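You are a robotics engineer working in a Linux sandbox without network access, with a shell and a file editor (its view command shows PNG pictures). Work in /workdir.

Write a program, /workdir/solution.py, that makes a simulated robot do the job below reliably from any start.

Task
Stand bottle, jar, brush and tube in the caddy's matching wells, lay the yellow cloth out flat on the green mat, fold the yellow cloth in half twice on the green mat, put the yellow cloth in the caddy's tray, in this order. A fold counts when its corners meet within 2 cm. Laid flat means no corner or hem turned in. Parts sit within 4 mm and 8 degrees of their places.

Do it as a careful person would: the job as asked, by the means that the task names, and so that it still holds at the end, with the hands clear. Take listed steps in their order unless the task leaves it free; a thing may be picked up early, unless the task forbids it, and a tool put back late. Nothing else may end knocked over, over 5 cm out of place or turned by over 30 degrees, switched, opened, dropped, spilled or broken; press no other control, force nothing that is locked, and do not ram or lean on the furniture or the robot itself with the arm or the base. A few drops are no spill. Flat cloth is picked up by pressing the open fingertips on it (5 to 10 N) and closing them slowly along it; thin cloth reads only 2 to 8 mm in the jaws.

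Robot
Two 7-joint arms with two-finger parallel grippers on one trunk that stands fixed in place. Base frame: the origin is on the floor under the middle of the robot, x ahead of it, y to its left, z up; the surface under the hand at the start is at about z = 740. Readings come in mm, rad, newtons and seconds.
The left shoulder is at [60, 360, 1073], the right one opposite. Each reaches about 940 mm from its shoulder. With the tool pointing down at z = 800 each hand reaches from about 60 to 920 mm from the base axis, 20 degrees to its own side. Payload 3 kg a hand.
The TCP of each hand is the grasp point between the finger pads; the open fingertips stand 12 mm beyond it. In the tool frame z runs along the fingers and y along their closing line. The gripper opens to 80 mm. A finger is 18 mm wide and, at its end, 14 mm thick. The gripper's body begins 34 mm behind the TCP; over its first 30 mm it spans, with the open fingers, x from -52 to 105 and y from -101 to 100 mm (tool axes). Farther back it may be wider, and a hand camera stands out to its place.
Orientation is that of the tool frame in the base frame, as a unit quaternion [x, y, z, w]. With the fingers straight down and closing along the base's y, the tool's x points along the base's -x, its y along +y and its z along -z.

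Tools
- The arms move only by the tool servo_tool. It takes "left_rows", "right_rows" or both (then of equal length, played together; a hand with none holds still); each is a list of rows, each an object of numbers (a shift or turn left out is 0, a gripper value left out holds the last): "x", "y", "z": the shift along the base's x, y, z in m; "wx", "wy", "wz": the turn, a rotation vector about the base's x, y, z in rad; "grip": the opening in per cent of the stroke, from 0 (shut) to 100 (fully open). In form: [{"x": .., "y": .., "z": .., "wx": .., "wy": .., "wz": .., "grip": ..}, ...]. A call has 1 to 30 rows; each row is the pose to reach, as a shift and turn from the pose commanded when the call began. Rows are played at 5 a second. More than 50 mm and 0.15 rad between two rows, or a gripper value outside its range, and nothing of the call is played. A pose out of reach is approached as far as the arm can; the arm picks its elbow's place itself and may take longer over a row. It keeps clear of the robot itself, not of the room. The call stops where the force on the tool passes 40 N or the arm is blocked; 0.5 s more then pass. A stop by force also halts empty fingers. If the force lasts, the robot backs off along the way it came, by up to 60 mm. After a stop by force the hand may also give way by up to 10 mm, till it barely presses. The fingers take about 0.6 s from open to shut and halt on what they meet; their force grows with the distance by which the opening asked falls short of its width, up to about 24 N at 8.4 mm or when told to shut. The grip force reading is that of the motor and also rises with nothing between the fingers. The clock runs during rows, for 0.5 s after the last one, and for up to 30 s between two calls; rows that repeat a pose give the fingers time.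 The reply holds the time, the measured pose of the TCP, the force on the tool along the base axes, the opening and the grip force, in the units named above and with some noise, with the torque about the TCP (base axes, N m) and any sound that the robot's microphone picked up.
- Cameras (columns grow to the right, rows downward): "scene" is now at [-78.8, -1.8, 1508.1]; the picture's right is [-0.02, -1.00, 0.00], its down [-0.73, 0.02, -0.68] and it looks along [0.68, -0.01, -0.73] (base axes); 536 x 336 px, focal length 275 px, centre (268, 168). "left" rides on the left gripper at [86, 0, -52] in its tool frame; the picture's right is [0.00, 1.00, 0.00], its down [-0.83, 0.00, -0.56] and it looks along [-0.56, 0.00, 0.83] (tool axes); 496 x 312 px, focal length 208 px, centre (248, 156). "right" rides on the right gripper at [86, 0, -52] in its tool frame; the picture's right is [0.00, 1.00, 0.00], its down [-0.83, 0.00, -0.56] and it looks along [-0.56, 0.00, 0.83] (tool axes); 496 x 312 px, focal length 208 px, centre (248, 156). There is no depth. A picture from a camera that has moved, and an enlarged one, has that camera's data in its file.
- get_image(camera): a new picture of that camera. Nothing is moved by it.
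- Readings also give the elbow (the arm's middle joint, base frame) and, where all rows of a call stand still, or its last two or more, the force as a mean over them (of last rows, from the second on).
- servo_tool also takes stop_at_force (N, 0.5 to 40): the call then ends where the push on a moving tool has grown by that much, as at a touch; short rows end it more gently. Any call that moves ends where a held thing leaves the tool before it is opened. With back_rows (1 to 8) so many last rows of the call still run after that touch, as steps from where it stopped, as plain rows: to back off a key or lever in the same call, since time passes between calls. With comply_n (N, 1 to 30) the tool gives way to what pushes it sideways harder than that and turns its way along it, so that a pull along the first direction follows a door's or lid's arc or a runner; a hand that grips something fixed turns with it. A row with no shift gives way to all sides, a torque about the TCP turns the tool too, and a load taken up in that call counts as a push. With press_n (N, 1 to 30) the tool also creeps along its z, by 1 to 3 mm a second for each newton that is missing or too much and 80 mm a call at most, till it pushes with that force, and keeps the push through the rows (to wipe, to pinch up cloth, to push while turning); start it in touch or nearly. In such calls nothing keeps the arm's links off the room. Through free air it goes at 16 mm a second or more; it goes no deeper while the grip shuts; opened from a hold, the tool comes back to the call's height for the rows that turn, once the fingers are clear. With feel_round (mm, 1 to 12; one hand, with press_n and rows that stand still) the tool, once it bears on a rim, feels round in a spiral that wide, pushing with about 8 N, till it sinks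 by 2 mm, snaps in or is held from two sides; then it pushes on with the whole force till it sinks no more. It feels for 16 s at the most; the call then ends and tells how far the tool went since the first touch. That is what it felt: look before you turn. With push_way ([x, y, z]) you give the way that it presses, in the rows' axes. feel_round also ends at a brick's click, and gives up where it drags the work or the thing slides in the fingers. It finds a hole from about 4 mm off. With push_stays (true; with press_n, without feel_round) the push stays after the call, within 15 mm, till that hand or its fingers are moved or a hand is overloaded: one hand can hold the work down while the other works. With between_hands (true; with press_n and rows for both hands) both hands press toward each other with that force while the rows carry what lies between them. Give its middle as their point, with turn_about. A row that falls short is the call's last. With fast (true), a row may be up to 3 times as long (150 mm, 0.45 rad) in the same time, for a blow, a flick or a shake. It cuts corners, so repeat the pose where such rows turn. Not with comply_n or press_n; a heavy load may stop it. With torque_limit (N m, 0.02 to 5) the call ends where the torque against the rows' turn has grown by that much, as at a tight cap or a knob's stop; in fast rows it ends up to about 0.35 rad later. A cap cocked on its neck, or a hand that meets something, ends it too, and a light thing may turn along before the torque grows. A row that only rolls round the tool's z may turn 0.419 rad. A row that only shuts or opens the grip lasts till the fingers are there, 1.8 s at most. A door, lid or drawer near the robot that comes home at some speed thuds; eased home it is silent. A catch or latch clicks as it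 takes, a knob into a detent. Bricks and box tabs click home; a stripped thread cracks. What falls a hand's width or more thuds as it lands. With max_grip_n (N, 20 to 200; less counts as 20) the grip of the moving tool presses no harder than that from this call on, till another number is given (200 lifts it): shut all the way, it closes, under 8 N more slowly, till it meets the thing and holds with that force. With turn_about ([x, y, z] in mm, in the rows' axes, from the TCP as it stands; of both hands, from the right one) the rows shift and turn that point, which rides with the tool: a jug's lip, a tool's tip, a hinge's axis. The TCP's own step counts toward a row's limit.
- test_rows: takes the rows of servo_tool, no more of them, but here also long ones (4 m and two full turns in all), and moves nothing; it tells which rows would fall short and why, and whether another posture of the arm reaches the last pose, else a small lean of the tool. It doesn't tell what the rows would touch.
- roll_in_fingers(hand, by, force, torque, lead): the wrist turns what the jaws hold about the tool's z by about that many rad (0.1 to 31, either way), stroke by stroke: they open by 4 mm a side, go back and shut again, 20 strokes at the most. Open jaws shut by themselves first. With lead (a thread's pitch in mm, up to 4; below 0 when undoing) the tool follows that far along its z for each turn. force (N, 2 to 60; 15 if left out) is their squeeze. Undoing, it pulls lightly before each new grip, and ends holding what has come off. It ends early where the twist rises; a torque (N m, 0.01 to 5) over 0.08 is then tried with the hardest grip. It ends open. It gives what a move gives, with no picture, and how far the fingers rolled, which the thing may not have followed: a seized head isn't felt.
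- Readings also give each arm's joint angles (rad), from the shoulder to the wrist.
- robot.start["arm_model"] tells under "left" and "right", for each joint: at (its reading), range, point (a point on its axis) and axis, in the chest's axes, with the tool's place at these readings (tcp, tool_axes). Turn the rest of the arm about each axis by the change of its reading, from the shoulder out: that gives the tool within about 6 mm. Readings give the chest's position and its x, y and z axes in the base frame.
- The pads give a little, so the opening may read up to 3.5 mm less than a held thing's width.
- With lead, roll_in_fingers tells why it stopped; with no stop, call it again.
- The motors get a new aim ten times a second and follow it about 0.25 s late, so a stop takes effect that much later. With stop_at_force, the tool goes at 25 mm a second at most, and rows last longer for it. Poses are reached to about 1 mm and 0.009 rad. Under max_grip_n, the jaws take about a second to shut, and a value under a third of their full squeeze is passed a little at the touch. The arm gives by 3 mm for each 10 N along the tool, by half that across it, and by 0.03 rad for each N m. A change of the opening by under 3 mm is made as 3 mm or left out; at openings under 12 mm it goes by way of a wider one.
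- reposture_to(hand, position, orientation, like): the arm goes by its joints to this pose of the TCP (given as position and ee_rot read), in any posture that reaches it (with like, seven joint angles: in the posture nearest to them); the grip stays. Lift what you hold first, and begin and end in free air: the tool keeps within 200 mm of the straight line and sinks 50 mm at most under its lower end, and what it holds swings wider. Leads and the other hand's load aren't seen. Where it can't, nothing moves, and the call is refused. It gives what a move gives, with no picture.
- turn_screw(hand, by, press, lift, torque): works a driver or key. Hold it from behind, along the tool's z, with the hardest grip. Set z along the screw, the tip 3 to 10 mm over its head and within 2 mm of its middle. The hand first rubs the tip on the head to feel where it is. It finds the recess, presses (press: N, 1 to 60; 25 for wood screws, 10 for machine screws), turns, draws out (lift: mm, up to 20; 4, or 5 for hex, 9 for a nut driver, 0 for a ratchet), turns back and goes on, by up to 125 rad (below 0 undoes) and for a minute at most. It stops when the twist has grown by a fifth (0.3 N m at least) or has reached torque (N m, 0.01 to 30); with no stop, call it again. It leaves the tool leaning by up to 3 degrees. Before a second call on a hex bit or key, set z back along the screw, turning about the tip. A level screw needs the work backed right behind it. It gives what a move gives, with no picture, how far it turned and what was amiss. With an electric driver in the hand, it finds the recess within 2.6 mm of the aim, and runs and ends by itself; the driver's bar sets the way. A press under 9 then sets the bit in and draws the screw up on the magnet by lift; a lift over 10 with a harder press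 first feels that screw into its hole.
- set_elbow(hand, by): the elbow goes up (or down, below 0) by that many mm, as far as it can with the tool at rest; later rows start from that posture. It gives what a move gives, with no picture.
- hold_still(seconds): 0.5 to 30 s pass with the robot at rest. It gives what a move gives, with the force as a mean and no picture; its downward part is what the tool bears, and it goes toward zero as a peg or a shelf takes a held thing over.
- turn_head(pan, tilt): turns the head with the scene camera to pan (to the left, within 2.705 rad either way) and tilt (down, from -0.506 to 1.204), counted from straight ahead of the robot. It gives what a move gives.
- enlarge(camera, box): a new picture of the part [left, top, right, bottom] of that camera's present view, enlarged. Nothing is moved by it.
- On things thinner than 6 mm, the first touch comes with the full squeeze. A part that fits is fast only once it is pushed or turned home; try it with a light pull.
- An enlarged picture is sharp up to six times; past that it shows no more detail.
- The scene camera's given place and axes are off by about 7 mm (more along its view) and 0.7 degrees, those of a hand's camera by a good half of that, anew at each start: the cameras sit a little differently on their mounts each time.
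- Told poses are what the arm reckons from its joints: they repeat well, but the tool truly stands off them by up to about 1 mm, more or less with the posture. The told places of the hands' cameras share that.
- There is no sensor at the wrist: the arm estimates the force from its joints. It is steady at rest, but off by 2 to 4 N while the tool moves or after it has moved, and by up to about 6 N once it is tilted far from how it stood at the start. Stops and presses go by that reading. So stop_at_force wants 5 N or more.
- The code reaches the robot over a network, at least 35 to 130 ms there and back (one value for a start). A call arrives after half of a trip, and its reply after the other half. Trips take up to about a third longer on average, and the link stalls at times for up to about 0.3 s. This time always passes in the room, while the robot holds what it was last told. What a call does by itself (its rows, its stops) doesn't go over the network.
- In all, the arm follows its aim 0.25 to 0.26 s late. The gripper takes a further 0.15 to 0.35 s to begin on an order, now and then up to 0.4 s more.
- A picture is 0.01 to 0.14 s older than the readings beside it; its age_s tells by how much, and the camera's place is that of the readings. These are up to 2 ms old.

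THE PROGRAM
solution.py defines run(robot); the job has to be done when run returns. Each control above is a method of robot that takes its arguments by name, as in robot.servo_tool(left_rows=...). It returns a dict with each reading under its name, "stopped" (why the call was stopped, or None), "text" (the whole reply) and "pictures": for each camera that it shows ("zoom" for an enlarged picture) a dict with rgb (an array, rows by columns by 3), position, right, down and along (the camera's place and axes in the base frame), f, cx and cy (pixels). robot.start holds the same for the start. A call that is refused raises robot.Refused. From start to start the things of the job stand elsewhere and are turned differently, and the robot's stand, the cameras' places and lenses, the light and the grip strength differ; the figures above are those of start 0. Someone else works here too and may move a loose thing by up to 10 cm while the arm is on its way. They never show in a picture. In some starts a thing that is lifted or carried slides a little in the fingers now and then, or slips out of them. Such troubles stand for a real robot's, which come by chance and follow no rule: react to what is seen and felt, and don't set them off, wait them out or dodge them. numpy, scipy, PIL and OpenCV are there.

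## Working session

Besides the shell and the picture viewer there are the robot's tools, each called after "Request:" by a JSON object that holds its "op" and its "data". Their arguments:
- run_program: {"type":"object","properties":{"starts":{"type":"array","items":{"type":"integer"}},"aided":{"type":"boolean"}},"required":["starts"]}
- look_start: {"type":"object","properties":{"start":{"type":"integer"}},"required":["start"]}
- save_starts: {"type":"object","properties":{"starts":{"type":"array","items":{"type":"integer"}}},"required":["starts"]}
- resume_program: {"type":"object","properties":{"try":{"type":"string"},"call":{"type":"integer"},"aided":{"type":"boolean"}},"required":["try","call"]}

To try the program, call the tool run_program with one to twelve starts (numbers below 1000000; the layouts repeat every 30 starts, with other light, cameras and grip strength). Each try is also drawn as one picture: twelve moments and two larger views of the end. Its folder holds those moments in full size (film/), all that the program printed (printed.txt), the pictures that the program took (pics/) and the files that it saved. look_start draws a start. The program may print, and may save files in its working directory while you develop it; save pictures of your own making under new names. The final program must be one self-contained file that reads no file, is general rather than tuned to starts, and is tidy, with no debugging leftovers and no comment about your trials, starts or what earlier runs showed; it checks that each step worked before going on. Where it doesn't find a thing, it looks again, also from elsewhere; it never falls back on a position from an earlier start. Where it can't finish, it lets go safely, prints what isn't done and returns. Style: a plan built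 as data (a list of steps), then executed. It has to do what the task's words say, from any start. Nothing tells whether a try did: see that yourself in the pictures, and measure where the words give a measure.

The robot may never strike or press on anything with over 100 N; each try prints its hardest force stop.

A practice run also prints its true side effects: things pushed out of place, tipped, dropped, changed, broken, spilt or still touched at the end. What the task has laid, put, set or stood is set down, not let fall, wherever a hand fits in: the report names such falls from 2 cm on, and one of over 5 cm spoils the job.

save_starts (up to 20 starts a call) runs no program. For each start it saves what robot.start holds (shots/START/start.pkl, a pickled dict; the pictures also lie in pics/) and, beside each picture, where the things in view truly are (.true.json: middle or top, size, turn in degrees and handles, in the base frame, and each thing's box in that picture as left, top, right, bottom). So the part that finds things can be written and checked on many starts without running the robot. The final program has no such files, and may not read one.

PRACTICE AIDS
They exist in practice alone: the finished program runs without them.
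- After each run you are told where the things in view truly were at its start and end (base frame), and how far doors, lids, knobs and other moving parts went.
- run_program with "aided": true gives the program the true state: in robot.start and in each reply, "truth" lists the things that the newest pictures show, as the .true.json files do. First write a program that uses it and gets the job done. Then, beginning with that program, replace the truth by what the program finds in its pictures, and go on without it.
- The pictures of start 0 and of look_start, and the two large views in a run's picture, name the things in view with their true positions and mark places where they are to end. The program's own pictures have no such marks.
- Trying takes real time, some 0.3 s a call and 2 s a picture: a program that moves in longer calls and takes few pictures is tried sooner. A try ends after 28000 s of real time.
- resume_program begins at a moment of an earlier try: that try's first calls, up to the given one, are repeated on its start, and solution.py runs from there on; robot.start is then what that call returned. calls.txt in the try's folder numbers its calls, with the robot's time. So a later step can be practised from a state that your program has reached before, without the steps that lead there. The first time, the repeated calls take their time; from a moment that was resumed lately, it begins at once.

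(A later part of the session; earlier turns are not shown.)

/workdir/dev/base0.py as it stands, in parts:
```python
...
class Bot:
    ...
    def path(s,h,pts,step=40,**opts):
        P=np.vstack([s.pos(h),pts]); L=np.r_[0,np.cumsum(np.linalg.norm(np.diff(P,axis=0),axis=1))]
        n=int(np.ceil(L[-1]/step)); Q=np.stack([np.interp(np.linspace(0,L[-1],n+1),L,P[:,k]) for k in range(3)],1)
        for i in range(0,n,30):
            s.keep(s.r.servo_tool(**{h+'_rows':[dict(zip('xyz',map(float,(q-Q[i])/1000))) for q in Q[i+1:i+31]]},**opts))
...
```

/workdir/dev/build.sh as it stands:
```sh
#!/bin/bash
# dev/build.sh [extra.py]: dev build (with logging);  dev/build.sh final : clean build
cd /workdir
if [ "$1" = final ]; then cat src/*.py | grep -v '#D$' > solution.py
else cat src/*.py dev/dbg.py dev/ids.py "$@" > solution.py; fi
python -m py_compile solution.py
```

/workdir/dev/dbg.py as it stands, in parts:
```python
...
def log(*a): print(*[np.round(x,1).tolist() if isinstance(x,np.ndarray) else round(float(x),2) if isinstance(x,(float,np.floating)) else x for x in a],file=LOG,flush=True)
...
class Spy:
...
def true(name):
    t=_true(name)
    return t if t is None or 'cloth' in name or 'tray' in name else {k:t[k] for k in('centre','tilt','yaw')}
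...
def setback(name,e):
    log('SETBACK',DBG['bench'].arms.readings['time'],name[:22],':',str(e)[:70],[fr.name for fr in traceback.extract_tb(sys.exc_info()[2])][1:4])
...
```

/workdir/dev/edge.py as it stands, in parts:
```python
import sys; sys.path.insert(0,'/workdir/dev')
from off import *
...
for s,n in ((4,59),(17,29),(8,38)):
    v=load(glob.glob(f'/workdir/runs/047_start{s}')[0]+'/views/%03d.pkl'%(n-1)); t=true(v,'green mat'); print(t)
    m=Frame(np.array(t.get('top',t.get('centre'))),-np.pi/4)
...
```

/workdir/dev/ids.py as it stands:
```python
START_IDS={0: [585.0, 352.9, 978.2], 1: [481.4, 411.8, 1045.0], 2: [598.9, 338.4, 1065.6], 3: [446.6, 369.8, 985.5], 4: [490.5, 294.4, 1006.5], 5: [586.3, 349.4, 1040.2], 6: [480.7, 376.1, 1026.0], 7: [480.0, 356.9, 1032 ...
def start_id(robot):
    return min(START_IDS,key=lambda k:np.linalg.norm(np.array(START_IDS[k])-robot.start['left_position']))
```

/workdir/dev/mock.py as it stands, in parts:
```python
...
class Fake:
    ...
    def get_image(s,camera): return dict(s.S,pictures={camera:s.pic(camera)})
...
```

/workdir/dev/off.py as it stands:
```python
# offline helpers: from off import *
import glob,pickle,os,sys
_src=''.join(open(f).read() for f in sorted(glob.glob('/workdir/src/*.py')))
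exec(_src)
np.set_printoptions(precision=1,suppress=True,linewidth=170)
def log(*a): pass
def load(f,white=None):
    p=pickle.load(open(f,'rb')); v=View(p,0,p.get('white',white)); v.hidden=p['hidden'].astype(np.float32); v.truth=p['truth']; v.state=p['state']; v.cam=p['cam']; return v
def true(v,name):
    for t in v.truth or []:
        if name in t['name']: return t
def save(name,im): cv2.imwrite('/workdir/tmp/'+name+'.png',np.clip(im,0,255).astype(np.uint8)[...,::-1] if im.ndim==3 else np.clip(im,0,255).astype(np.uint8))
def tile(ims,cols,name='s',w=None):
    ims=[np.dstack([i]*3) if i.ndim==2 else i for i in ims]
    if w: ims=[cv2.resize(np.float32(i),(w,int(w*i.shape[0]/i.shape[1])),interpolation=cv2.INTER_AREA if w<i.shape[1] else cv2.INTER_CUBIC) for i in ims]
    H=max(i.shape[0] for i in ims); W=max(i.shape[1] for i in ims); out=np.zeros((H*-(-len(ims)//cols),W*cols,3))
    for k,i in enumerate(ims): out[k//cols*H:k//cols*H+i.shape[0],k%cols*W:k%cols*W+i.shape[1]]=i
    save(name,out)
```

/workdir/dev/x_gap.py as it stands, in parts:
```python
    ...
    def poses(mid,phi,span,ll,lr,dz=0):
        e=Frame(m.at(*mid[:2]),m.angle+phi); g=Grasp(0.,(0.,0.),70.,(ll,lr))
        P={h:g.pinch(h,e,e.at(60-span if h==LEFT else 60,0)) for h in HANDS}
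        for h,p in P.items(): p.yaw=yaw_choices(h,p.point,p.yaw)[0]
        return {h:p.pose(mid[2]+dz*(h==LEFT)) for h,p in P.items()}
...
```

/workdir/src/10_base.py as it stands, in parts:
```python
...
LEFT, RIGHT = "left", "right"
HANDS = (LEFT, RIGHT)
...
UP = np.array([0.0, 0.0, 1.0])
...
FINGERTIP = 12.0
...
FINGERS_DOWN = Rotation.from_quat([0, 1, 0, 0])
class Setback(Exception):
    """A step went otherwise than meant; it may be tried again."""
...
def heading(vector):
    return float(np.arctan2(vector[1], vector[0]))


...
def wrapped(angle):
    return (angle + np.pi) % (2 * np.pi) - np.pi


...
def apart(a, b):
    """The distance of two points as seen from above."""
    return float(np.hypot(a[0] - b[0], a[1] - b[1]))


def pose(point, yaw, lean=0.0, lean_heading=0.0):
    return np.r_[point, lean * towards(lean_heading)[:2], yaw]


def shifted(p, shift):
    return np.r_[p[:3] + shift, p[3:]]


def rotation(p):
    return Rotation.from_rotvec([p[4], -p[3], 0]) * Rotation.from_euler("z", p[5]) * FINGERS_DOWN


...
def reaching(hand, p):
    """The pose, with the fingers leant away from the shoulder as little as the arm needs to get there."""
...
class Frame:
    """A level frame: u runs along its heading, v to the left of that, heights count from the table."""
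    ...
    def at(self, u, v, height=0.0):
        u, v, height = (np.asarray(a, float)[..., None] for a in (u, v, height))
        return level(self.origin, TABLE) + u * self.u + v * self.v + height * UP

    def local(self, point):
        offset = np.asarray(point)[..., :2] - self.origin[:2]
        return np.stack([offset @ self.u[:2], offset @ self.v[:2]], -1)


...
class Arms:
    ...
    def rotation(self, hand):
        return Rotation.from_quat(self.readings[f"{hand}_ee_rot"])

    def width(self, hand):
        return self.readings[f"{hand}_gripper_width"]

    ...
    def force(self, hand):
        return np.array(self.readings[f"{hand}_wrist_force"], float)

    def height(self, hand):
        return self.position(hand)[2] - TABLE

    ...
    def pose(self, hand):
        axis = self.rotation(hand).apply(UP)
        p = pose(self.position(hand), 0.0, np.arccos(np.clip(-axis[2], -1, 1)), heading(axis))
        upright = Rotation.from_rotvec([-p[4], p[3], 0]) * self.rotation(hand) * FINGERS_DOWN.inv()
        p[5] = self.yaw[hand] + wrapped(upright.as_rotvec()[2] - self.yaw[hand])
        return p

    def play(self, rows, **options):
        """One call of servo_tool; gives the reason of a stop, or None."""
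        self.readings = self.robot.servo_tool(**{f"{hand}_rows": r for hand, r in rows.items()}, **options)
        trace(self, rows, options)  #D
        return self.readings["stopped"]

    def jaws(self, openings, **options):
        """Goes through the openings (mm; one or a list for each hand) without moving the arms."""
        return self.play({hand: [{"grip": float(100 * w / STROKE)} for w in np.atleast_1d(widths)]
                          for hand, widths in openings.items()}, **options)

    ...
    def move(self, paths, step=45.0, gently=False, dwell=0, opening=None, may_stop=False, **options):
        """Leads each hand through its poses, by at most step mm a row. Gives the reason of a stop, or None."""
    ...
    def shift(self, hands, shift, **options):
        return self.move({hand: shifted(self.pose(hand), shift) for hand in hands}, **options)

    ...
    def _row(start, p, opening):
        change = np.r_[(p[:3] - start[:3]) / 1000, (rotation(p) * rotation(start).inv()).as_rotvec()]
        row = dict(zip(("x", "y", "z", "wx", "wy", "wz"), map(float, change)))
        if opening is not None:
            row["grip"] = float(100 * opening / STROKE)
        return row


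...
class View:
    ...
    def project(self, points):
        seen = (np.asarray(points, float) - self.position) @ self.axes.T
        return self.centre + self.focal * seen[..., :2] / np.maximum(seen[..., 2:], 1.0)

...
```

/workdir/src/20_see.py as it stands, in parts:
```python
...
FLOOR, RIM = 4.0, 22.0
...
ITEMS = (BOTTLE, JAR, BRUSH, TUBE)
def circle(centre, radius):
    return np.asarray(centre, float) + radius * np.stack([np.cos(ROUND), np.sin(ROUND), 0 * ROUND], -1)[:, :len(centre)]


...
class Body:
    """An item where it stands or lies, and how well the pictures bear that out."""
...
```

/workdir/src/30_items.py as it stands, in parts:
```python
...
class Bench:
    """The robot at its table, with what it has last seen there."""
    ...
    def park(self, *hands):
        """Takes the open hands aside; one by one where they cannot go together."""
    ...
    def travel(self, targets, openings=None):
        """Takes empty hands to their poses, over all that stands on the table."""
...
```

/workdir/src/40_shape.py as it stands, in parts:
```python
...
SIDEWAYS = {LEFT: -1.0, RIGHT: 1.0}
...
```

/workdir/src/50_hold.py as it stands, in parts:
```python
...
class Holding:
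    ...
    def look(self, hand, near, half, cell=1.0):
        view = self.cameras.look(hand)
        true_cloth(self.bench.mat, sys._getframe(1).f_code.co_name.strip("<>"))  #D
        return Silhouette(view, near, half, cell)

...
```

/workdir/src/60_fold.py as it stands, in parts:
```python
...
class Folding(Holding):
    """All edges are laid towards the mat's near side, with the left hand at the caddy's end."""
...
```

```bash
cd /workdir && cat > dev/x_edge.py <<'EOF'
# edge grasp study (aided)
EDGE=-207.
def snap(f,tag,cams=()):
    f.arms.robot.get_image(camera='scene'); t=true('yellow cloth')
    for c in cams: f.cameras.look(c); t=true('yellow cloth') or t
    if not t: log(tag,'unseen'); return None
    c=np.array(t['own_corners']); c=np.c_[f.bench.mat.local(c),c[:,2]-740]
    if 'order' not in DBG:
        m=c[:,:2].mean(0); DBG['order']=np.argsort([(np.arctan2(*(p[:2]-m)[::-1])+np.pi)%(2*np.pi) for p in c])
    c=c[DBG['order']]; log(f.arms.readings['time'],tag,'#%d'%DBG['n'],c.round().astype(int).tolist(),'top',t['top_z']-740,'w',*[f.arms.width(h) for h in HANDS]); return c
def setup(robot):
    robot=Spy(robot); b=Bench(robot); DBG['bench']=b; robot.get_image(camera='scene')
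    t=true('green mat') or dict(top=MAT); b.mat=Frame(np.array(t['top'],float),-np.pi/4); b.mat_half=np.array([310,185.]); b.caddy=Frame(b.mat.at(-435,-54),b.mat.angle)
    b.bodies={i:Body(i,b.caddy.at(*i.well,FLOOR),UP) for i in ITEMS}
    for h in HANDS: b.arms.yaw[h]=b.arms.pose(h)[5]
    return Folding(b)
def side_yaw(hand,angle): return angle+(0 if hand==LEFT else np.pi)
def slide(f,frames,half,opening=80.,leans=(0,0),press=6.,step=10):
    """frames: of the middle between the hands"""
    A=f.arms
    def P(h,fr,z): y=side_yaw(h,fr.angle); return reaching(h,pose(fr.at(SIDEWAYS[h]*half,0,z),y,leans[h==RIGHT],y))
    f.bench.travel({h:P(h,frames[0],45) for h in HANDS},dict.fromkeys(HANDS,opening))
    A.move({h:P(h,frames[0],22) for h in HANDS},step=8,stop_at_force=15,may_stop=True)
    A.jaws({h:[opening]*6 for h in HANDS},press_n=press)
    z={h:A.height(h) for h in HANDS}; log(' pressed',z)
    A.move({h:[P(h,fr,z[h]) for fr in frames[1:]] for h in HANDS},step=step,gently=True,press_n=press)
    log(' slid',[A.height(h).round(1) for h in HANDS],[A.force(h).tolist() for h in HANDS])
    A.shift(HANDS,40*UP,step=15)
def tip_pose(f,h,u,v,z,lean,w=0.,apart_=0.):
    """the near finger's inner tip edge at that place"""
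    m=f.bench.mat; y=side_yaw(h,m.angle); p=pose(np.zeros(3),y,lean,m.angle+np.pi/2)+pose(np.zeros(3),0,apart_,y); R=rotation(p)
    ax=R.apply([0,1,0]); ax=ax*np.sign(ax@m.v)
    return shifted(p,m.at(u,v,z)-FINGERTIP*R.apply(UP)+w/2*ax)
def rows(f,poses,openings,**o):
    """poses: {hand: list}, one row each"""
    A=f.arms; st={h:A.pose(h) for h in poses}
    r=A.play({h:[A._row(st[h],p,w) for p,w in zip(poses[h],openings)] for h in poses},**o)
    if r: raise Setback(r)
def grasp_hem(f,U,lean=.75,ap=(0,0),cams=HANDS):
    A=f.arms; T=lambda v,z,l,w:{h:tip_pose(f,h,U[h],EDGE+v,z,l,w,ap[h==RIGHT]) for h in HANDS}
    way=lambda *a:{h:[T(*x)[h] for x in a] for h in HANDS}
    A.move(way((-60,60,.2,80),(-60,0,lean,80),(-55,-32,lean,80)),step=25,opening=dict.fromkeys(HANDS,80))
    A.move(way((-12,-32,lean,80)),step=12,stop_at_force=15); snap(f,'under',cams)
    A.move(way((-8,2,lean,80)),step=8); snap(f,'raised',cams)
    ws=[68,56,44,32,22,14,8,3,0,0]; rows(f,way(*[(-8,2,lean,w) for w in ws]),ws)
    return snap(f,'shut',cams)
def fold_over(f,U,c,near,far,ap=(0,0),cams=HANDS):
    A=f.arms; T=lambda U,V,z,l,w:{h:tip_pose(f,h,U[h],V[h],z,l,w,ap[h==RIGHT]) for h in HANDS}
    way=lambda *a:{h:[T(*x)[h] for x in a] for h in HANDS}; both=lambda v:dict.fromkeys(HANDS,v)
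    s={h:np.hypot(c[near[h],1]-(EDGE-8),c[near[h],2]-2) for h in HANDS}; du={h:U[h]-c[near[h],0] for h in HANDS}; log(' held',s,du)
    A.move(way((U,both(EDGE-8),60,.5,0),(U,both(EDGE-5),105,.2,0),(U,both(-171),118,0,0)),step=15,gently=True); c=snap(f,'apex',cams)
    V={h:c[far[h],1]-s[h] for h in HANDS}; shift=np.mean([c[far[h],0]+du[h]-U[h] for h in HANDS]); U={h:U[h]+shift for h in HANDS}
    A.move(way((U,{h:V[h]-45 for h in HANDS},55,-.2,0)),step=15,gently=True); c=snap(f,'near',cams)
    V={h:c[far[h],1]-s[h] for h in HANDS}
    A.move(way((U,V,12,-.25,0)),step=10,gently=True); c=snap(f,'down',cams)
    st=[(0,12,-.2,10),(0,13,-.12,20),(0,15,-.05,30),(0,17,0,40),(0,18,0,40),(6,17,0,40),(11,14,0,40),(15,10,0,40),(17,7,0,40)]
    rows(f,way(*[(U,{h:V[h]+v for h in HANDS},z,l,w) for v,z,l,w in st]),[x[3] for x in st]); snap(f,'over',cams)
    A.jaws({h:[40]*6 for h in HANDS},press_n=6.); A.shift(HANDS,45*UP,step=15)
    return snap(f,'folded',cams)
def top_view(f):
    f.bench.park(LEFT); m=f.bench.mat; f.bench.travel({RIGHT:pose(m.at(-150,-150,260),m.angle+np.pi/2)}); return snap(f,'top',[RIGHT])
def first(f):
    m=f.bench.mat; c=snap(f,'flat'); a,b=m.at(*c[0,:2]),m.at(*c[1,:2]); e=Frame((a+b)/2,heading(b-a)); half=apart(a,b)/2-16
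    slide(f,[Frame(e.at(0,92),e.angle),Frame(m.at(-130,EDGE-28+92),m.angle)],half); c=snap(f,'slid')
    U={LEFT:c[0,0]+14,RIGHT:c[1,0]-14}; c=grasp_hem(f,U)
    return fold_over(f,U,c,{LEFT:0,RIGHT:1},{LEFT:3,RIGHT:2})
def run(robot):
    f=setup(robot)
    try: EXPERIMENT(f)
    except Setback as e: setback('x',e)
    print(''.join(l for l in open('log.txt') if 'TRUE' not in l))
MAT=[827,-191,740]
def EXPERIMENT(f): first(f); top_view(f)
EOF
dev/build.sh dev/x_edge.py; sed -n 95,102p runs/045_start4/calls.txt | cut -c1-200
```

```text
95 153.0 s servo_tool
96 154.7 s servo_tool
97 156.8 s servo_tool
98 158.8 s servo_tool
99 162.4 s servo_tool
100 164.7 s servo_tool
101 164.8 s get_image
102 165.2 s get_image
```

Request:
{"op": "resume_program", "data": {"try": "045_start4", "call": 100, "aided": true}}

```text
start 4: the program crashed; ended at 165 s after 1 calls; force stops 0; side effects: none; picture: runs/048_start4/film.png
truly, at the start (base frame, mm): alcohol bottle middle [477.0, 152.0, 788.0], turned -45.0 degrees; flux jar middle [481.0, 7.0, 765.0], turned -45.0 degrees; dusting brush middle [407.0, 74.0, 783.0], turned -45.0 degrees; swab tube middle [548.0, 81.0, 778.0], turned -45.0 degrees; yellow cloth middle [819.0, -204.0, 758.0], its own corners [[892.0, -138.0, 741.0], [866.0, -225.0, 741.0], [788.0, -258.0, 744.0], [729.0, -131.0, 741.0]], 21% lying open; green mat top [827.0, -191.0, 740.0], turned -45.0 degrees; caddy's tray top [481.0, 78.0, 744.0], turned -45.0 degrees; cleaning caddy middle [506.0, 103.0, 751.0], turned -45.0 degrees
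truly, at the end (base frame, mm): alcohol bottle middle [477.0, 152.0, 788.0], turned -45.0 degrees; flux jar middle [481.0, 7.0, 765.0], turned -45.0 degrees; dusting brush middle [407.0, 74.0, 783.0], turned -45.0 degrees; swab tube middle [548.0, 81.0, 778.0], turned -45.0 degrees; yellow cloth middle [723.0, -111.0, 742.0], its own corners [[715.0, 94.0, 747.0], [522.0, -116.0, 747.0], [731.0, -315.0, 742.0], [924.0, -103.0, 741.0]], 96% lying open; green mat top [827.0, -191.0, 740.0], turned -45.0 degrees; caddy's tray top [481.0, 78.0, 744.0], turned -45.0 degrees; cleaning caddy middle [506.0, 103.0, 751.0], turned -45.0 degrees
Traceback (most recent call last):
  File "solution.py", line 2125, in run
    f=setup(robot)
  File "solution.py", line 2070, in setup
    t=true('green mat') or dict(top=MAT); b.mat=Frame(np.array(t['top'],float),-np.pi/4); b.mat_half=np.array([310,185.]); b.caddy=Frame(b.mat.at(-435,-54),b.mat.angle)
      ~~~~^^^^^^^^^^^^^
  File "solution.py", line 1982, in true
    return t if t is None or 'cloth' in name or 'tray' in name else {k:t[k] for k in('centre','tilt','yaw')}
                                                                       ~^^^
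KeyError: 'centre'
```

```bash
cd /workdir && sed -i "s/t=true('green mat') or/t=_true('green mat') or/" dev/x_edge.py && dev/build.sh dev/x_edge.py
```

```text
(no output)
```

Request:
{"op": "resume_program", "data": {"try": "045_start4", "call": 100, "aided": true}}

```text
start 4: the program ran to its end; ended at 207 s after 46 calls; force stops 0; side effects: none; picture: runs/049_start4/film.png
truly, at the start (base frame, mm): alcohol bottle middle [477.0, 152.0, 788.0], turned -45.0 degrees; flux jar middle [481.0, 7.0, 765.0], turned -45.0 degrees; dusting brush middle [407.0, 74.0, 783.0], turned -45.0 degrees; swab tube middle [548.0, 81.0, 778.0], turned -45.0 degrees; yellow cloth middle [819.0, -204.0, 758.0], its own corners [[892.0, -138.0, 741.0], [866.0, -225.0, 741.0], [788.0, -258.0, 744.0], [729.0, -131.0, 741.0]], 21% lying open; green mat top [827.0, -191.0, 740.0], turned -45.0 degrees; caddy's tray top [481.0, 78.0, 744.0], turned -45.0 degrees; cleaning caddy middle [506.0, 103.0, 751.0], turned -45.0 degrees
truly, at the end (base frame, mm): alcohol bottle middle [477.0, 152.0, 788.0], turned -45.0 degrees; flux jar middle [481.0, 7.0, 765.0], turned -45.0 degrees; dusting brush middle [407.0, 74.0, 783.0], turned -45.0 degrees; swab tube middle [548.0, 81.0, 778.0], turned -45.0 degrees; yellow cloth middle [697.0, -131.0, 744.0], its own corners [[644.0, 23.0, 746.0], [651.0, 5.0, 761.0], [821.0, -219.0, 762.0], [836.0, -195.0, 741.0]], 47% lying open; green mat top [827.0, -191.0, 740.0], turned -45.0 degrees; caddy's tray top [481.0, 78.0, 744.0], turned -45.0 degrees; cleaning caddy middle [506.0, 103.0, 751.0], turned -45.0 degrees
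164.7 flat #0 [[-269, -163, 7], [20, -156, 2], [6, 131, 1], [-281, 122, 7]] top 12.0 w 80.0 80.0
 pressed {'left': np.float64(13.899999999999977), 'right': np.float64(14.299999999999955)}
 slid [np.float64(13.7), np.float64(14.0)] [[0.6, 1.6, 6.6], [1.1, 1.1, 7.3]]
175.5 slid #0 [[-269, -226, -25], [13, -228, -18], [10, 52, 1], [-280, 51, 7]] top 8.0 w 80.0 80.0
180.3 under #2 [[-270, -226, -25], [13, -228, -18], [10, 52, 1], [-280, 51, 7]] top 8.0 w 80.0 80.0
182.0 raised #4 [[-271, -220, 10], [12, -227, 20], [10, 52, 1], [-280, 51, 7]] top 26.0 w 80.0 80.0
185.2 shut #6 [[-270, -221, 1], [-8, -234, 22], [13, 38, 1], [-277, 41, 6]] top 22.0 w 11.1 2.3
 held {'left': np.float64(5.705631955601794), 'right': np.float64(27.622306813854095)} {'left': np.float64(14.707106781186553), 'right': np.float64(6.506096654409879)}
188.7 apex #8 [[-268, -172, 125], [-8, -172, 145], [10, -8, 1], [-276, -5, 7]] top 145.0 w 3.1 2.3
191.8 near #10 [[-262, -56, 62], [-2, -76, 82], [10, -8, 1], [-276, -4, 8]] top 82.0 w 3.1 2.3
TEXT 194.5 right hand out of reach, approached as far as the arm can: row 10 (row 10: the arm is stretched; short by 4.0 mm and 0.0 rad)
194.5 down #12 [[-262, -8, 19], [-2, -33, 41], [11, -6, 1], [-281, 16, 6]] top 41.0 w 3.1 2.3
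197.0 over #14 [[-264, 16, 14], [15, -19, 13], [9, 4, 1], [-280, 23, 6]] top 19.0 w 40.1 40.3
200.1 folded #16 [[-263, 14, 21], [16, -24, 21], [9, 4, 1], [-281, 22, 6]] top 21.0 w 40.1 40.3
207.0 top #17 [[-263, 14, 21], [16, -24, 22], [9, 4, 1], [-281, 22, 6]] top 22.0 w 80.0 80.0
```

```bash
cd /workdir && cat > dev/vn.py <<'EOF'
# dev/vn.py RUN cols width n n ... : plain views with true corners
import sys; sys.path.insert(0,'/workdir/dev')
from off import *
ims=[]
for n in sys.argv[4:]:
    r,n=n.split(':') if ':' in n else ('*',n)
    v=load(glob.glob(f'/workdir/runs/{sys.argv[1]}_start{r}')[0]+'/views/%03d.pkl'%int(n)); t=true(v,'yellow cloth'); im=np.ascontiguousarray(v.rgb.astype(np.uint8))
    if t:
        for p in v.project(np.array(t['own_corners'])): cv2.circle(im,tuple(int(x) for x in np.clip(p,-9,999)),2,(255,0,0),-1)
    cv2.putText(im,f"#{n}",(4,16),0,.5,(255,0,255),2); ims.append(im)
tile(ims,int(sys.argv[2]),w=int(sys.argv[3]))
EOF
python dev/vn.py 049 4 400 1 2 3 4 5 6 7 8 9 10 11 12 13 14 16 17
```

```text
(no output)
```

View /workdir/tmp/s.png

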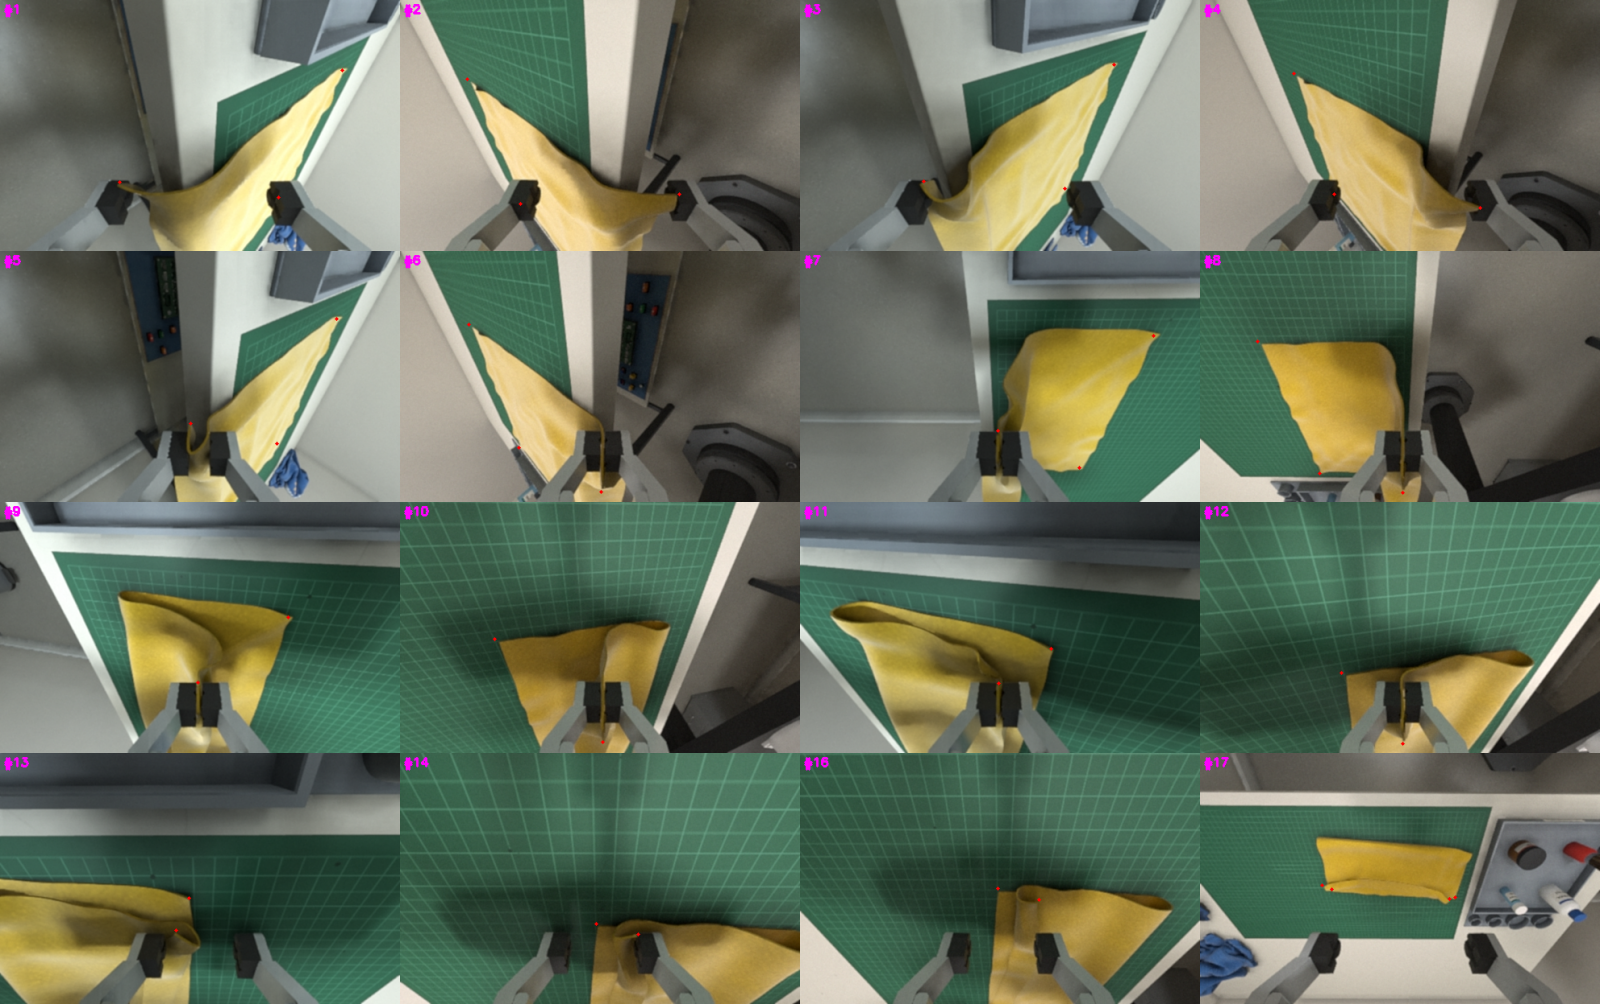

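```bash
cd /workdir && python - <<'EOF'
import re
s=open('dev/x_edge.py').read()
a=s.index('def tip_pose'); b=s.index('def rows(')
s=s[:a]+'''def pose_of(point,R,yaw):
    axis=R.apply(UP); p=pose(point,0.0,np.arccos(np.clip(-axis[2],-1,1)),heading(axis))
    p[5]=yaw+wrapped((Rotation.from_rotvec([-p[4],p[3],0])*R*FINGERS_DOWN.inv()).as_rotvec()[2]-yaw); return p
def tip_pose(f,h,u,v,z,lean,w=0.,apart_=0.):
    """the near finger's inner tip edge at that place"""
    m=f.bench.mat; y=side_yaw(h,m.angle); R=Rotation.from_rotvec(lean*m.u)*rotation(pose(np.zeros(3),y,apart_,y))
    ax=R.apply([0,1,0]); ax=ax*np.sign(ax@m.v)
    return pose_of(m.at(u,v,z)-FINGERTIP*R.apply(UP)+w/2*ax,R,y)
'''+s[b:]
a=s.index('def grasp_hem'); b=s.index('def top_view')
s=s[:a]+'''OVERHANG=19.; GV=-4.; GZ=3.; LEAN=1.0; UNDER=(-6,-22); LAY=-.25; APEX=(100,-175,118)
def grasp_hem(f,U,ap=(0,0),cams=HANDS):
    A=f.arms; lean=LEAN; T=lambda v,z,l,w:{h:tip_pose(f,h,U[h],EDGE+v,z,l,w,ap[h==RIGHT]) for h in HANDS}
    way=lambda *a:{h:[T(*x)[h] for x in a] for h in HANDS}
    A.move(way((-50,70,.2,60),(-50,10,lean,60),(-45,UNDER[1],lean,60)),step=25,opening=dict.fromkeys(HANDS,60))
    A.move(way((*UNDER,lean,60)),step=12,stop_at_force=15); snap(f,'under',cams)
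    A.move(way((GV,GZ,lean,60)),step=8); snap(f,'raised',cams)
    ws=[48,36,24,14,8,3,0,0]; rows(f,way(*[(GV,GZ,lean,w) for w in ws]),ws)
    return snap(f,'shut',cams)
def fold_over(f,U,c,near,far,ap=(0,0),cams=HANDS,base=3):
    A=f.arms; T=lambda U,V,z,l,w:{h:tip_pose(f,h,U[h],V[h],z,l,w,ap[h==RIGHT]) for h in HANDS}
    way=lambda *a:{h:[T(*x)[h] for x in a] for h in HANDS}; both=lambda v:dict.fromkeys(HANDS,v)
    A.move(way((U,both(EDGE+GV),55,.6,0),(U,both(EDGE+GV),APEX[0],.25,0),(U,both(APEX[1]),APEX[2],0,0)),step=15,gently=True); c=snap(f,'apex',cams)
    s={h:c[near[h],2].mean()-APEX[2] for h in HANDS}; du={h:U[h]-c[near[h],0].mean() for h in HANDS}; log(' held',*s.values(),*du.values())
    V={h:c[far[h],1].mean()-s[h] for h in HANDS}; shift=np.mean([c[far[h],0].mean()+du[h]-U[h] for h in HANDS]); U={h:U[h]+shift for h in HANDS}
    A.move(way((U,{h:V[h]-45 for h in HANDS},55,LAY*.8,0),(U,V,base+6,LAY,0)),step=12,gently=True); c=snap(f,'down',cams)
    S=np.mean(list(s.values()))
    st=[(-3,6,LAY,10),(-6,7,LAY/2,22),(-8,10,0,36),(-8,.8*S+3,0,46),(-8,.8*S+3,0,46),(-1,.8*S+2,0,46),(.35*S,.65*S+2,0,46),(.7*S,.45*S+2,0,46),(S+2,5,0,46)]
    rows(f,way(*[(U,{h:V[h]+v for h in HANDS},base+z,l,w) for v,z,l,w in st]),[x[3] for x in st]); snap(f,'over',cams)
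    A.jaws({h:[46]*6 for h in HANDS},press_n=6.); A.shift(HANDS,45*UP,step=15)
    return snap(f,'folded',cams)
'''+s[b:]
s=s.replace("m.at(-130,EDGE-28+92)","m.at(-150,EDGE-OVERHANG+92)").replace("{LEFT:0,RIGHT:1},{LEFT:3,RIGHT:2}","{LEFT:[0],RIGHT:[1]},{LEFT:[3],RIGHT:[2]}")
s=s.replace("def run(robot):",'''def turn(f,c):
    m=f.bench.mat; l,r=m.at(*c[[0,3],:2].mean(0)),m.at(*c[[1,2],:2].mean(0)); e=Frame((l+r)/2,heading(r-l)); e=Frame(e.at(0,-72),e.angle); L=apart(l,r)
    mid=Frame(m.at(-140,-50),m.angle); end=Frame(m.at(-190,EDGE-OVERHANG+L/2),m.angle-np.pi/2)
    slide(f,[e,Frame(m.at(-140,-70),m.angle-.1)]+[Frame(m.at(-140-50*t*t,-70+10*np.sin(np.pi*t)),m.angle-.1-t*(np.pi/2-.1)) for t in np.linspace(.1,1,10)]+[end],95)
    return snap(f,'turned',HANDS)
def run(robot):''')
s=s.replace("def EXPERIMENT(f): first(f); top_view(f)","def EXPERIMENT(f): c=first(f); turn(f,c); top_view(f)")
open('dev/x_edge.py','w').write(s)
EOF
dev/build.sh dev/x_edge.py
```

```text
(no output)
```

Request:
{"op": "resume_program", "data": {"try": "045_start4", "call": 100, "aided": true}}

```text
start 4: the program ran to its end; ended at 192 s after 26 calls; force stops 0; side effects: bench cloth is still touched; picture: runs/050_start4/film.png
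truly, at the start (base frame, mm): alcohol bottle middle [477.0, 152.0, 788.0], turned -45.0 degrees; flux jar middle [481.0, 7.0, 765.0], turned -45.0 degrees; dusting brush middle [407.0, 74.0, 783.0], turned -45.0 degrees; swab tube middle [548.0, 81.0, 778.0], turned -45.0 degrees; yellow cloth middle [819.0, -204.0, 758.0], its own corners [[892.0, -138.0, 741.0], [866.0, -225.0, 741.0], [788.0, -258.0, 744.0], [729.0, -131.0, 741.0]], 21% lying open; green mat top [827.0, -191.0, 740.0], turned -45.0 degrees; caddy's tray top [481.0, 78.0, 744.0], turned -45.0 degrees; cleaning caddy middle [506.0, 103.0, 751.0], turned -45.0 degrees
truly, at the end (base frame, mm): alcohol bottle middle [477.0, 152.0, 788.0], turned -45.0 degrees; flux jar middle [481.0, 7.0, 765.0], turned -45.0 degrees; dusting brush middle [407.0, 74.0, 783.0], turned -45.0 degrees; swab tube middle [548.0, 81.0, 778.0], turned -45.0 degrees; yellow cloth middle [679.0, -123.0, 745.0], its own corners [[630.0, 31.0, 747.0], [610.0, 10.0, 781.0], [811.0, -194.0, 782.0], [831.0, -173.0, 741.0]], 50% lying open; green mat top [827.0, -191.0, 740.0], turned -45.0 degrees; caddy's tray top [481.0, 78.0, 744.0], turned -45.0 degrees; cleaning caddy middle [506.0, 103.0, 751.0], turned -45.0 degrees
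164.7 flat #0 [[-269, -163, 7], [20, -156, 2], [6, 131, 1], [-281, 122, 7]] top 12.0 w 80.0 80.0
 pressed {'left': np.float64(14.0), 'right': np.float64(14.100000000000023)}
 slid [np.float64(13.7), np.float64(14.2)] [[0.9, 1.6, 6.8], [3.3, 0.9, 5.5]]
175.5 slid #0 [[-291, -228, -6], [-7, -226, -2], [-8, 61, 1], [-298, 61, 7]] top 9.0 w 80.0 80.0
180.6 under #2 [[-291, -227, -6], [-7, -226, -2], [-8, 61, 1], [-298, 61, 7]] top 9.0 w 60.1 60.1
182.1 raised #4 [[-286, -221, 27], [-6, -226, 10], [-8, 61, 1], [-298, 61, 7]] top 27.0 w 60.1 60.1
184.4 shut #6 [[-290, -229, 16], [-5, -226, 13], [-9, 62, 1], [-299, 59, 7]] top 16.0 w 2.1 2.7
187.7 apex #8 [[-291, -175, 137], [-5, -175, 133], [-10, 16, 1], [-296, 16, 7]] top 138.0 w 2.1 2.1
 held 19.0 15.0 14.71 -16.12
TEXT 192.3 right hand out of reach, approached as far as the arm can: row 18 (row 18: the arm is stretched; short by 6.0 mm and 0.0 rad)
SETBACK 192.3 x : an arm fell short of its aim ['EXPERIMENT', 'first', 'fold_over']
```

```bash
cd /workdir; python dev/vn.py 050 4 400 1 2 3 4 5 6 7 8 9 10 11 12 13 14 16 17
```

```text
Traceback (most recent call last):
  File "/workdir/dev/vn.py", line 7, in <module>
    v=load(glob.glob(f'/workdir/runs/{sys.argv[1]}_start{r}')[0]+'/views/%03d.pkl'%int(n)); t=true(v,'yellow cloth'); im=np.ascontiguousarray(v.rgb.astype(np.uint8))
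  File "/workdir/dev/off.py", line 8, in load
    p=pickle.load(open(f,'rb')); v=View(p,0,p.get('white',white)); v.hidden=p['hidden'].astype(np.float32); v.truth=p['truth']; v.state=p['state']; v.cam=p['cam']; return v
                  ~~~~^^^^^^^^
FileNotFoundError: [Errno 2] No such file or directory: '/workdir/runs/050_start4/views/009.pkl'
```

View /workdir/tmp/s.png

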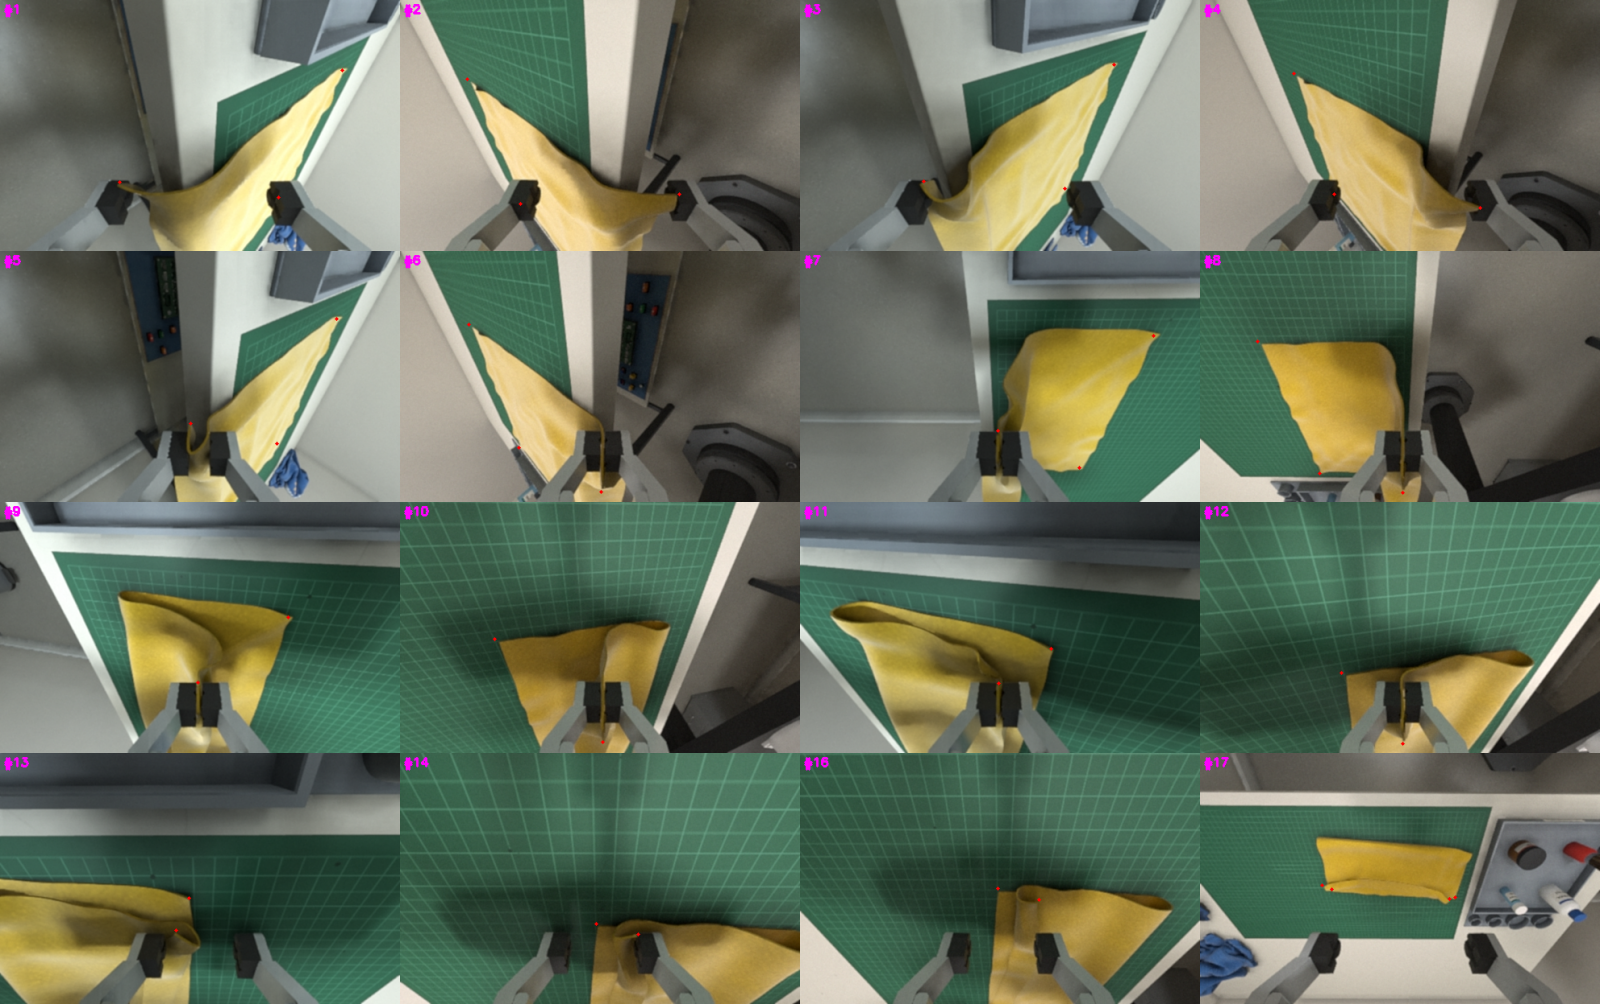

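```bash
cd /workdir && sed -i 's/APEX=(100,-175,118)/APEX=(150,-180,140)/' dev/x_edge.py && dev/build.sh dev/x_edge.py
```

```text
(no output)
```

Request:
{"op": "resume_program", "data": {"try": "045_start4", "call": 100, "aided": true}}

```text
start 4: the program ran to its end; ended at 218 s after 50 calls; force stops 0; side effects: none; picture: runs/051_start4/film.png
truly, at the start (base frame, mm): alcohol bottle middle [477.0, 152.0, 788.0], turned -45.0 degrees; flux jar middle [481.0, 7.0, 765.0], turned -45.0 degrees; dusting brush middle [407.0, 74.0, 783.0], turned -45.0 degrees; swab tube middle [548.0, 81.0, 778.0], turned -45.0 degrees; yellow cloth middle [819.0, -204.0, 758.0], its own corners [[892.0, -138.0, 741.0], [866.0, -225.0, 741.0], [788.0, -258.0, 744.0], [729.0, -131.0, 741.0]], 21% lying open; green mat top [827.0, -191.0, 740.0], turned -45.0 degrees; caddy's tray top [481.0, 78.0, 744.0], turned -45.0 degrees; cleaning caddy middle [506.0, 103.0, 751.0], turned -45.0 degrees
truly, at the end (base frame, mm): alcohol bottle middle [477.0, 152.0, 788.0], turned -45.0 degrees; flux jar middle [481.0, 7.0, 765.0], turned -45.0 degrees; dusting brush middle [407.0, 74.0, 783.0], turned -45.0 degrees; swab tube middle [548.0, 81.0, 778.0], turned -44.0 degrees; yellow cloth middle [636.0, -117.0, 741.0], its own corners [[789.0, -63.0, 745.0], [786.0, -64.0, 746.0], [584.0, -269.0, 733.0], [585.0, -265.0, 725.0]], 49% lying open; green mat top [827.0, -191.0, 740.0], turned -45.0 degrees; caddy's tray top [481.0, 78.0, 744.0], turned -45.0 degrees; cleaning caddy middle [506.0, 103.0, 751.0], turned -45.0 degrees
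164.7 flat #0 [[-269, -163, 7], [20, -156, 2], [6, 131, 1], [-281, 122, 7]] top 12.0 w 80.0 80.0
 pressed {'left': np.float64(13.899999999999977), 'right': np.float64(14.299999999999955)}
 slid [np.float64(13.7), np.float64(14.1)] [[0.3, 1.1, 6.2], [2.1, 0.8, 6.3]]
175.5 slid #0 [[-291, -228, -6], [-6, -226, -1], [-9, 62, 1], [-298, 61, 7]] top 9.0 w 80.0 80.0
180.7 under #2 [[-290, -228, -6], [-6, -226, -1], [-9, 62, 1], [-298, 61, 7]] top 9.0 w 60.1 60.1
182.3 raised #4 [[-286, -221, 26], [-5, -224, 10], [-9, 62, 1], [-298, 61, 7]] top 26.0 w 60.1 60.1
184.6 shut #6 [[-288, -229, 16], [-5, -226, 12], [-9, 62, 1], [-298, 59, 7]] top 16.0 w 2.1 2.9
188.6 apex #8 [[-291, -180, 158], [-4, -181, 154], [-13, -27, 1], [-298, -34, 7]] top 159.0 w 2.1 2.1
 held 18.0 14.0 14.0 -16.12
193.3 down #10 [[-298, -47, 29], [-13, -37, 26], [-11, -21, 1], [-300, -27, 6]] top 29.0 w 2.1 2.1
196.0 over #12 [[-298, -23, 6], [-13, -17, 8], [-11, -19, 1], [-301, -22, 5]] top 20.0 w 45.8 46.2
199.2 folded #14 [[-298, -23, 6], [-14, -17, 8], [-11, -18, 1], [-301, -22, 4]] top 20.0 w 45.8 46.2
 pressed {'left': np.float64(14.399999999999977), 'right': np.float64(14.700000000000045)}
 slid [np.float64(14.5), np.float64(14.5)] [[0.8, 0.9, 7.1], [3.0, 0.6, 7.3]]
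211.6 turned #16 [[-119, 61, 6], [-117, -227, -7], [-119, -223, -15], [-117, 64, 5]] top 10.0 w 79.8 80.0
218.1 top #17 [[-119, 61, 6], [-117, -227, -7], [-119, -223, -15], [-117, 64, 5]] top 10.0 w 79.8 80.0
```

```bash
cd /workdir; python dev/vn.py 051 4 400 1 2 3 4 5 6 7 8 9 10 11 12 13 14 16 17
```

```text
(no output)
```

View /workdir/tmp/s.png

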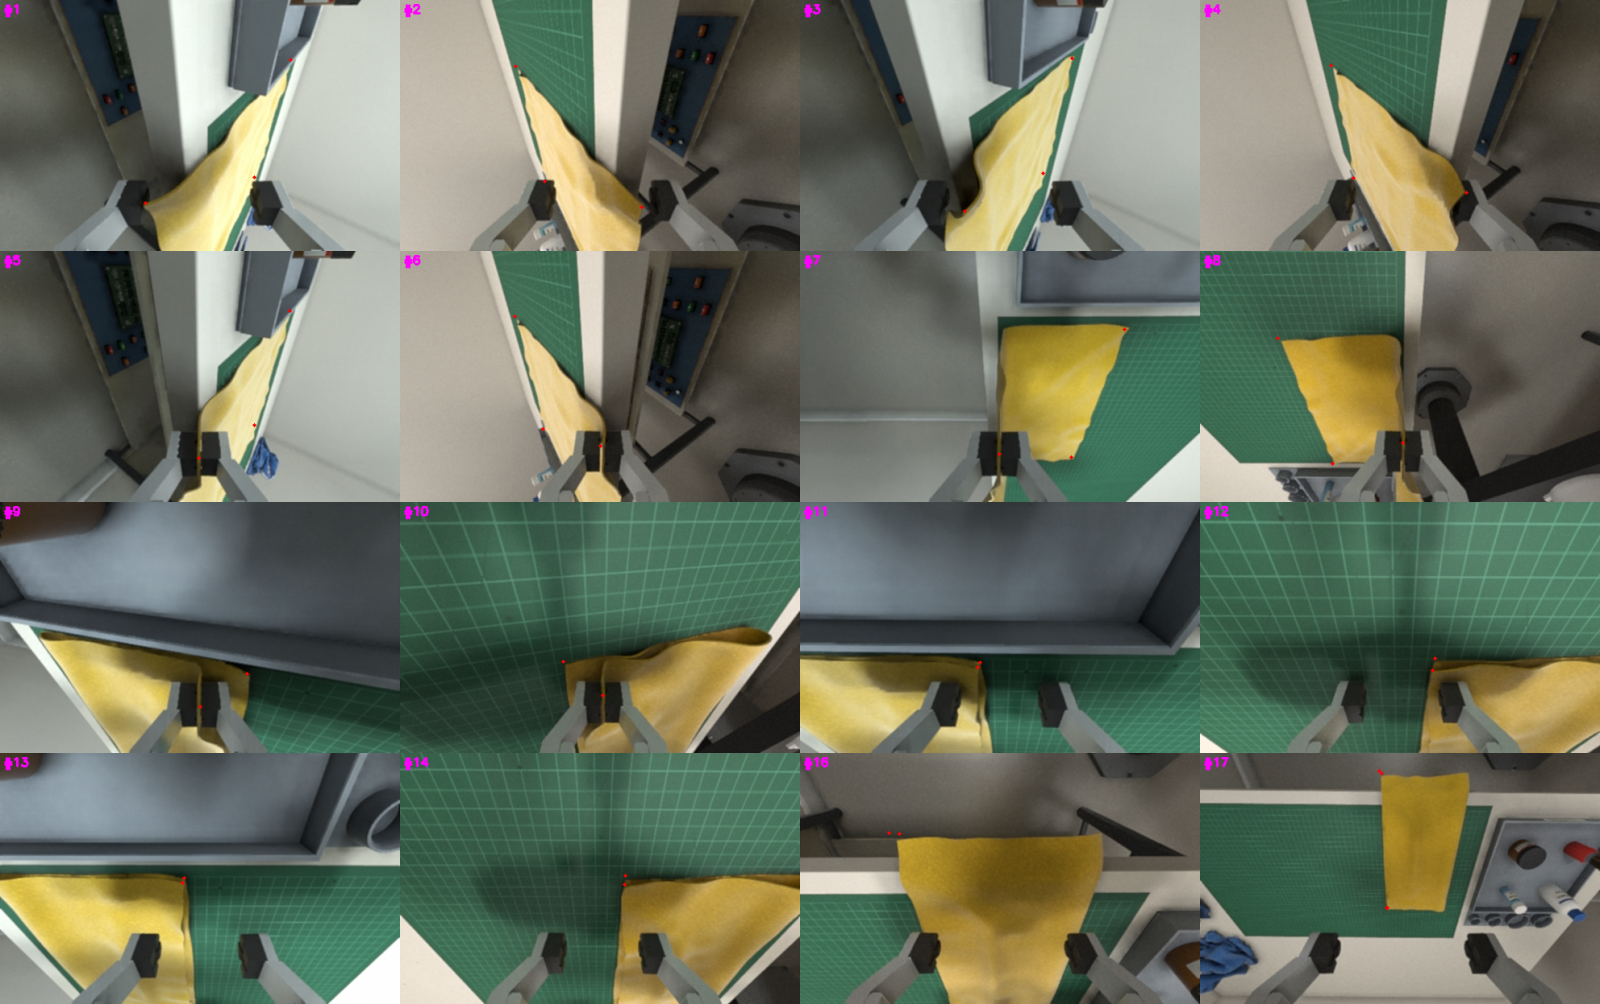

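```bash
cd /workdir
grep -n . runs/051_start4/calls.txt | tail -12 | cut -c1-100
cat >> dev/x_edge.py <<'EOF'
def second(f,c,ap=(.2,.3)):
    o=np.argsort(c[:,1]); near,far=list(o[:2]),list(o[2:]); u=c[near,0].max()
    U={LEFT:u-145+10,RIGHT:u-14}; grasp_hem(f,U,ap)
    return fold_over(f,U,c,dict.fromkeys(HANDS,near),dict.fromkeys(HANDS,far),ap,base=8)
def EXPERIMENT(f): c=snap(f,'start'); second(f,c); top_view(f)
EOF
dev/build.sh dev/x_edge.py
```

```text
139:139 201.2 s servo_tool
140:140 202.7 s servo_tool
141:141 204.5 s servo_tool
142:142 210.4 s servo_tool
143:143 211.6 s servo_tool
144:144 211.7 s get_image
145:145 211.7 s get_image
146:146 211.8 s get_image
147:147 216.3 s servo_tool
148:148 218.1 s servo_tool
149:149 218.1 s get_image
150:150 218.2 s get_image
```

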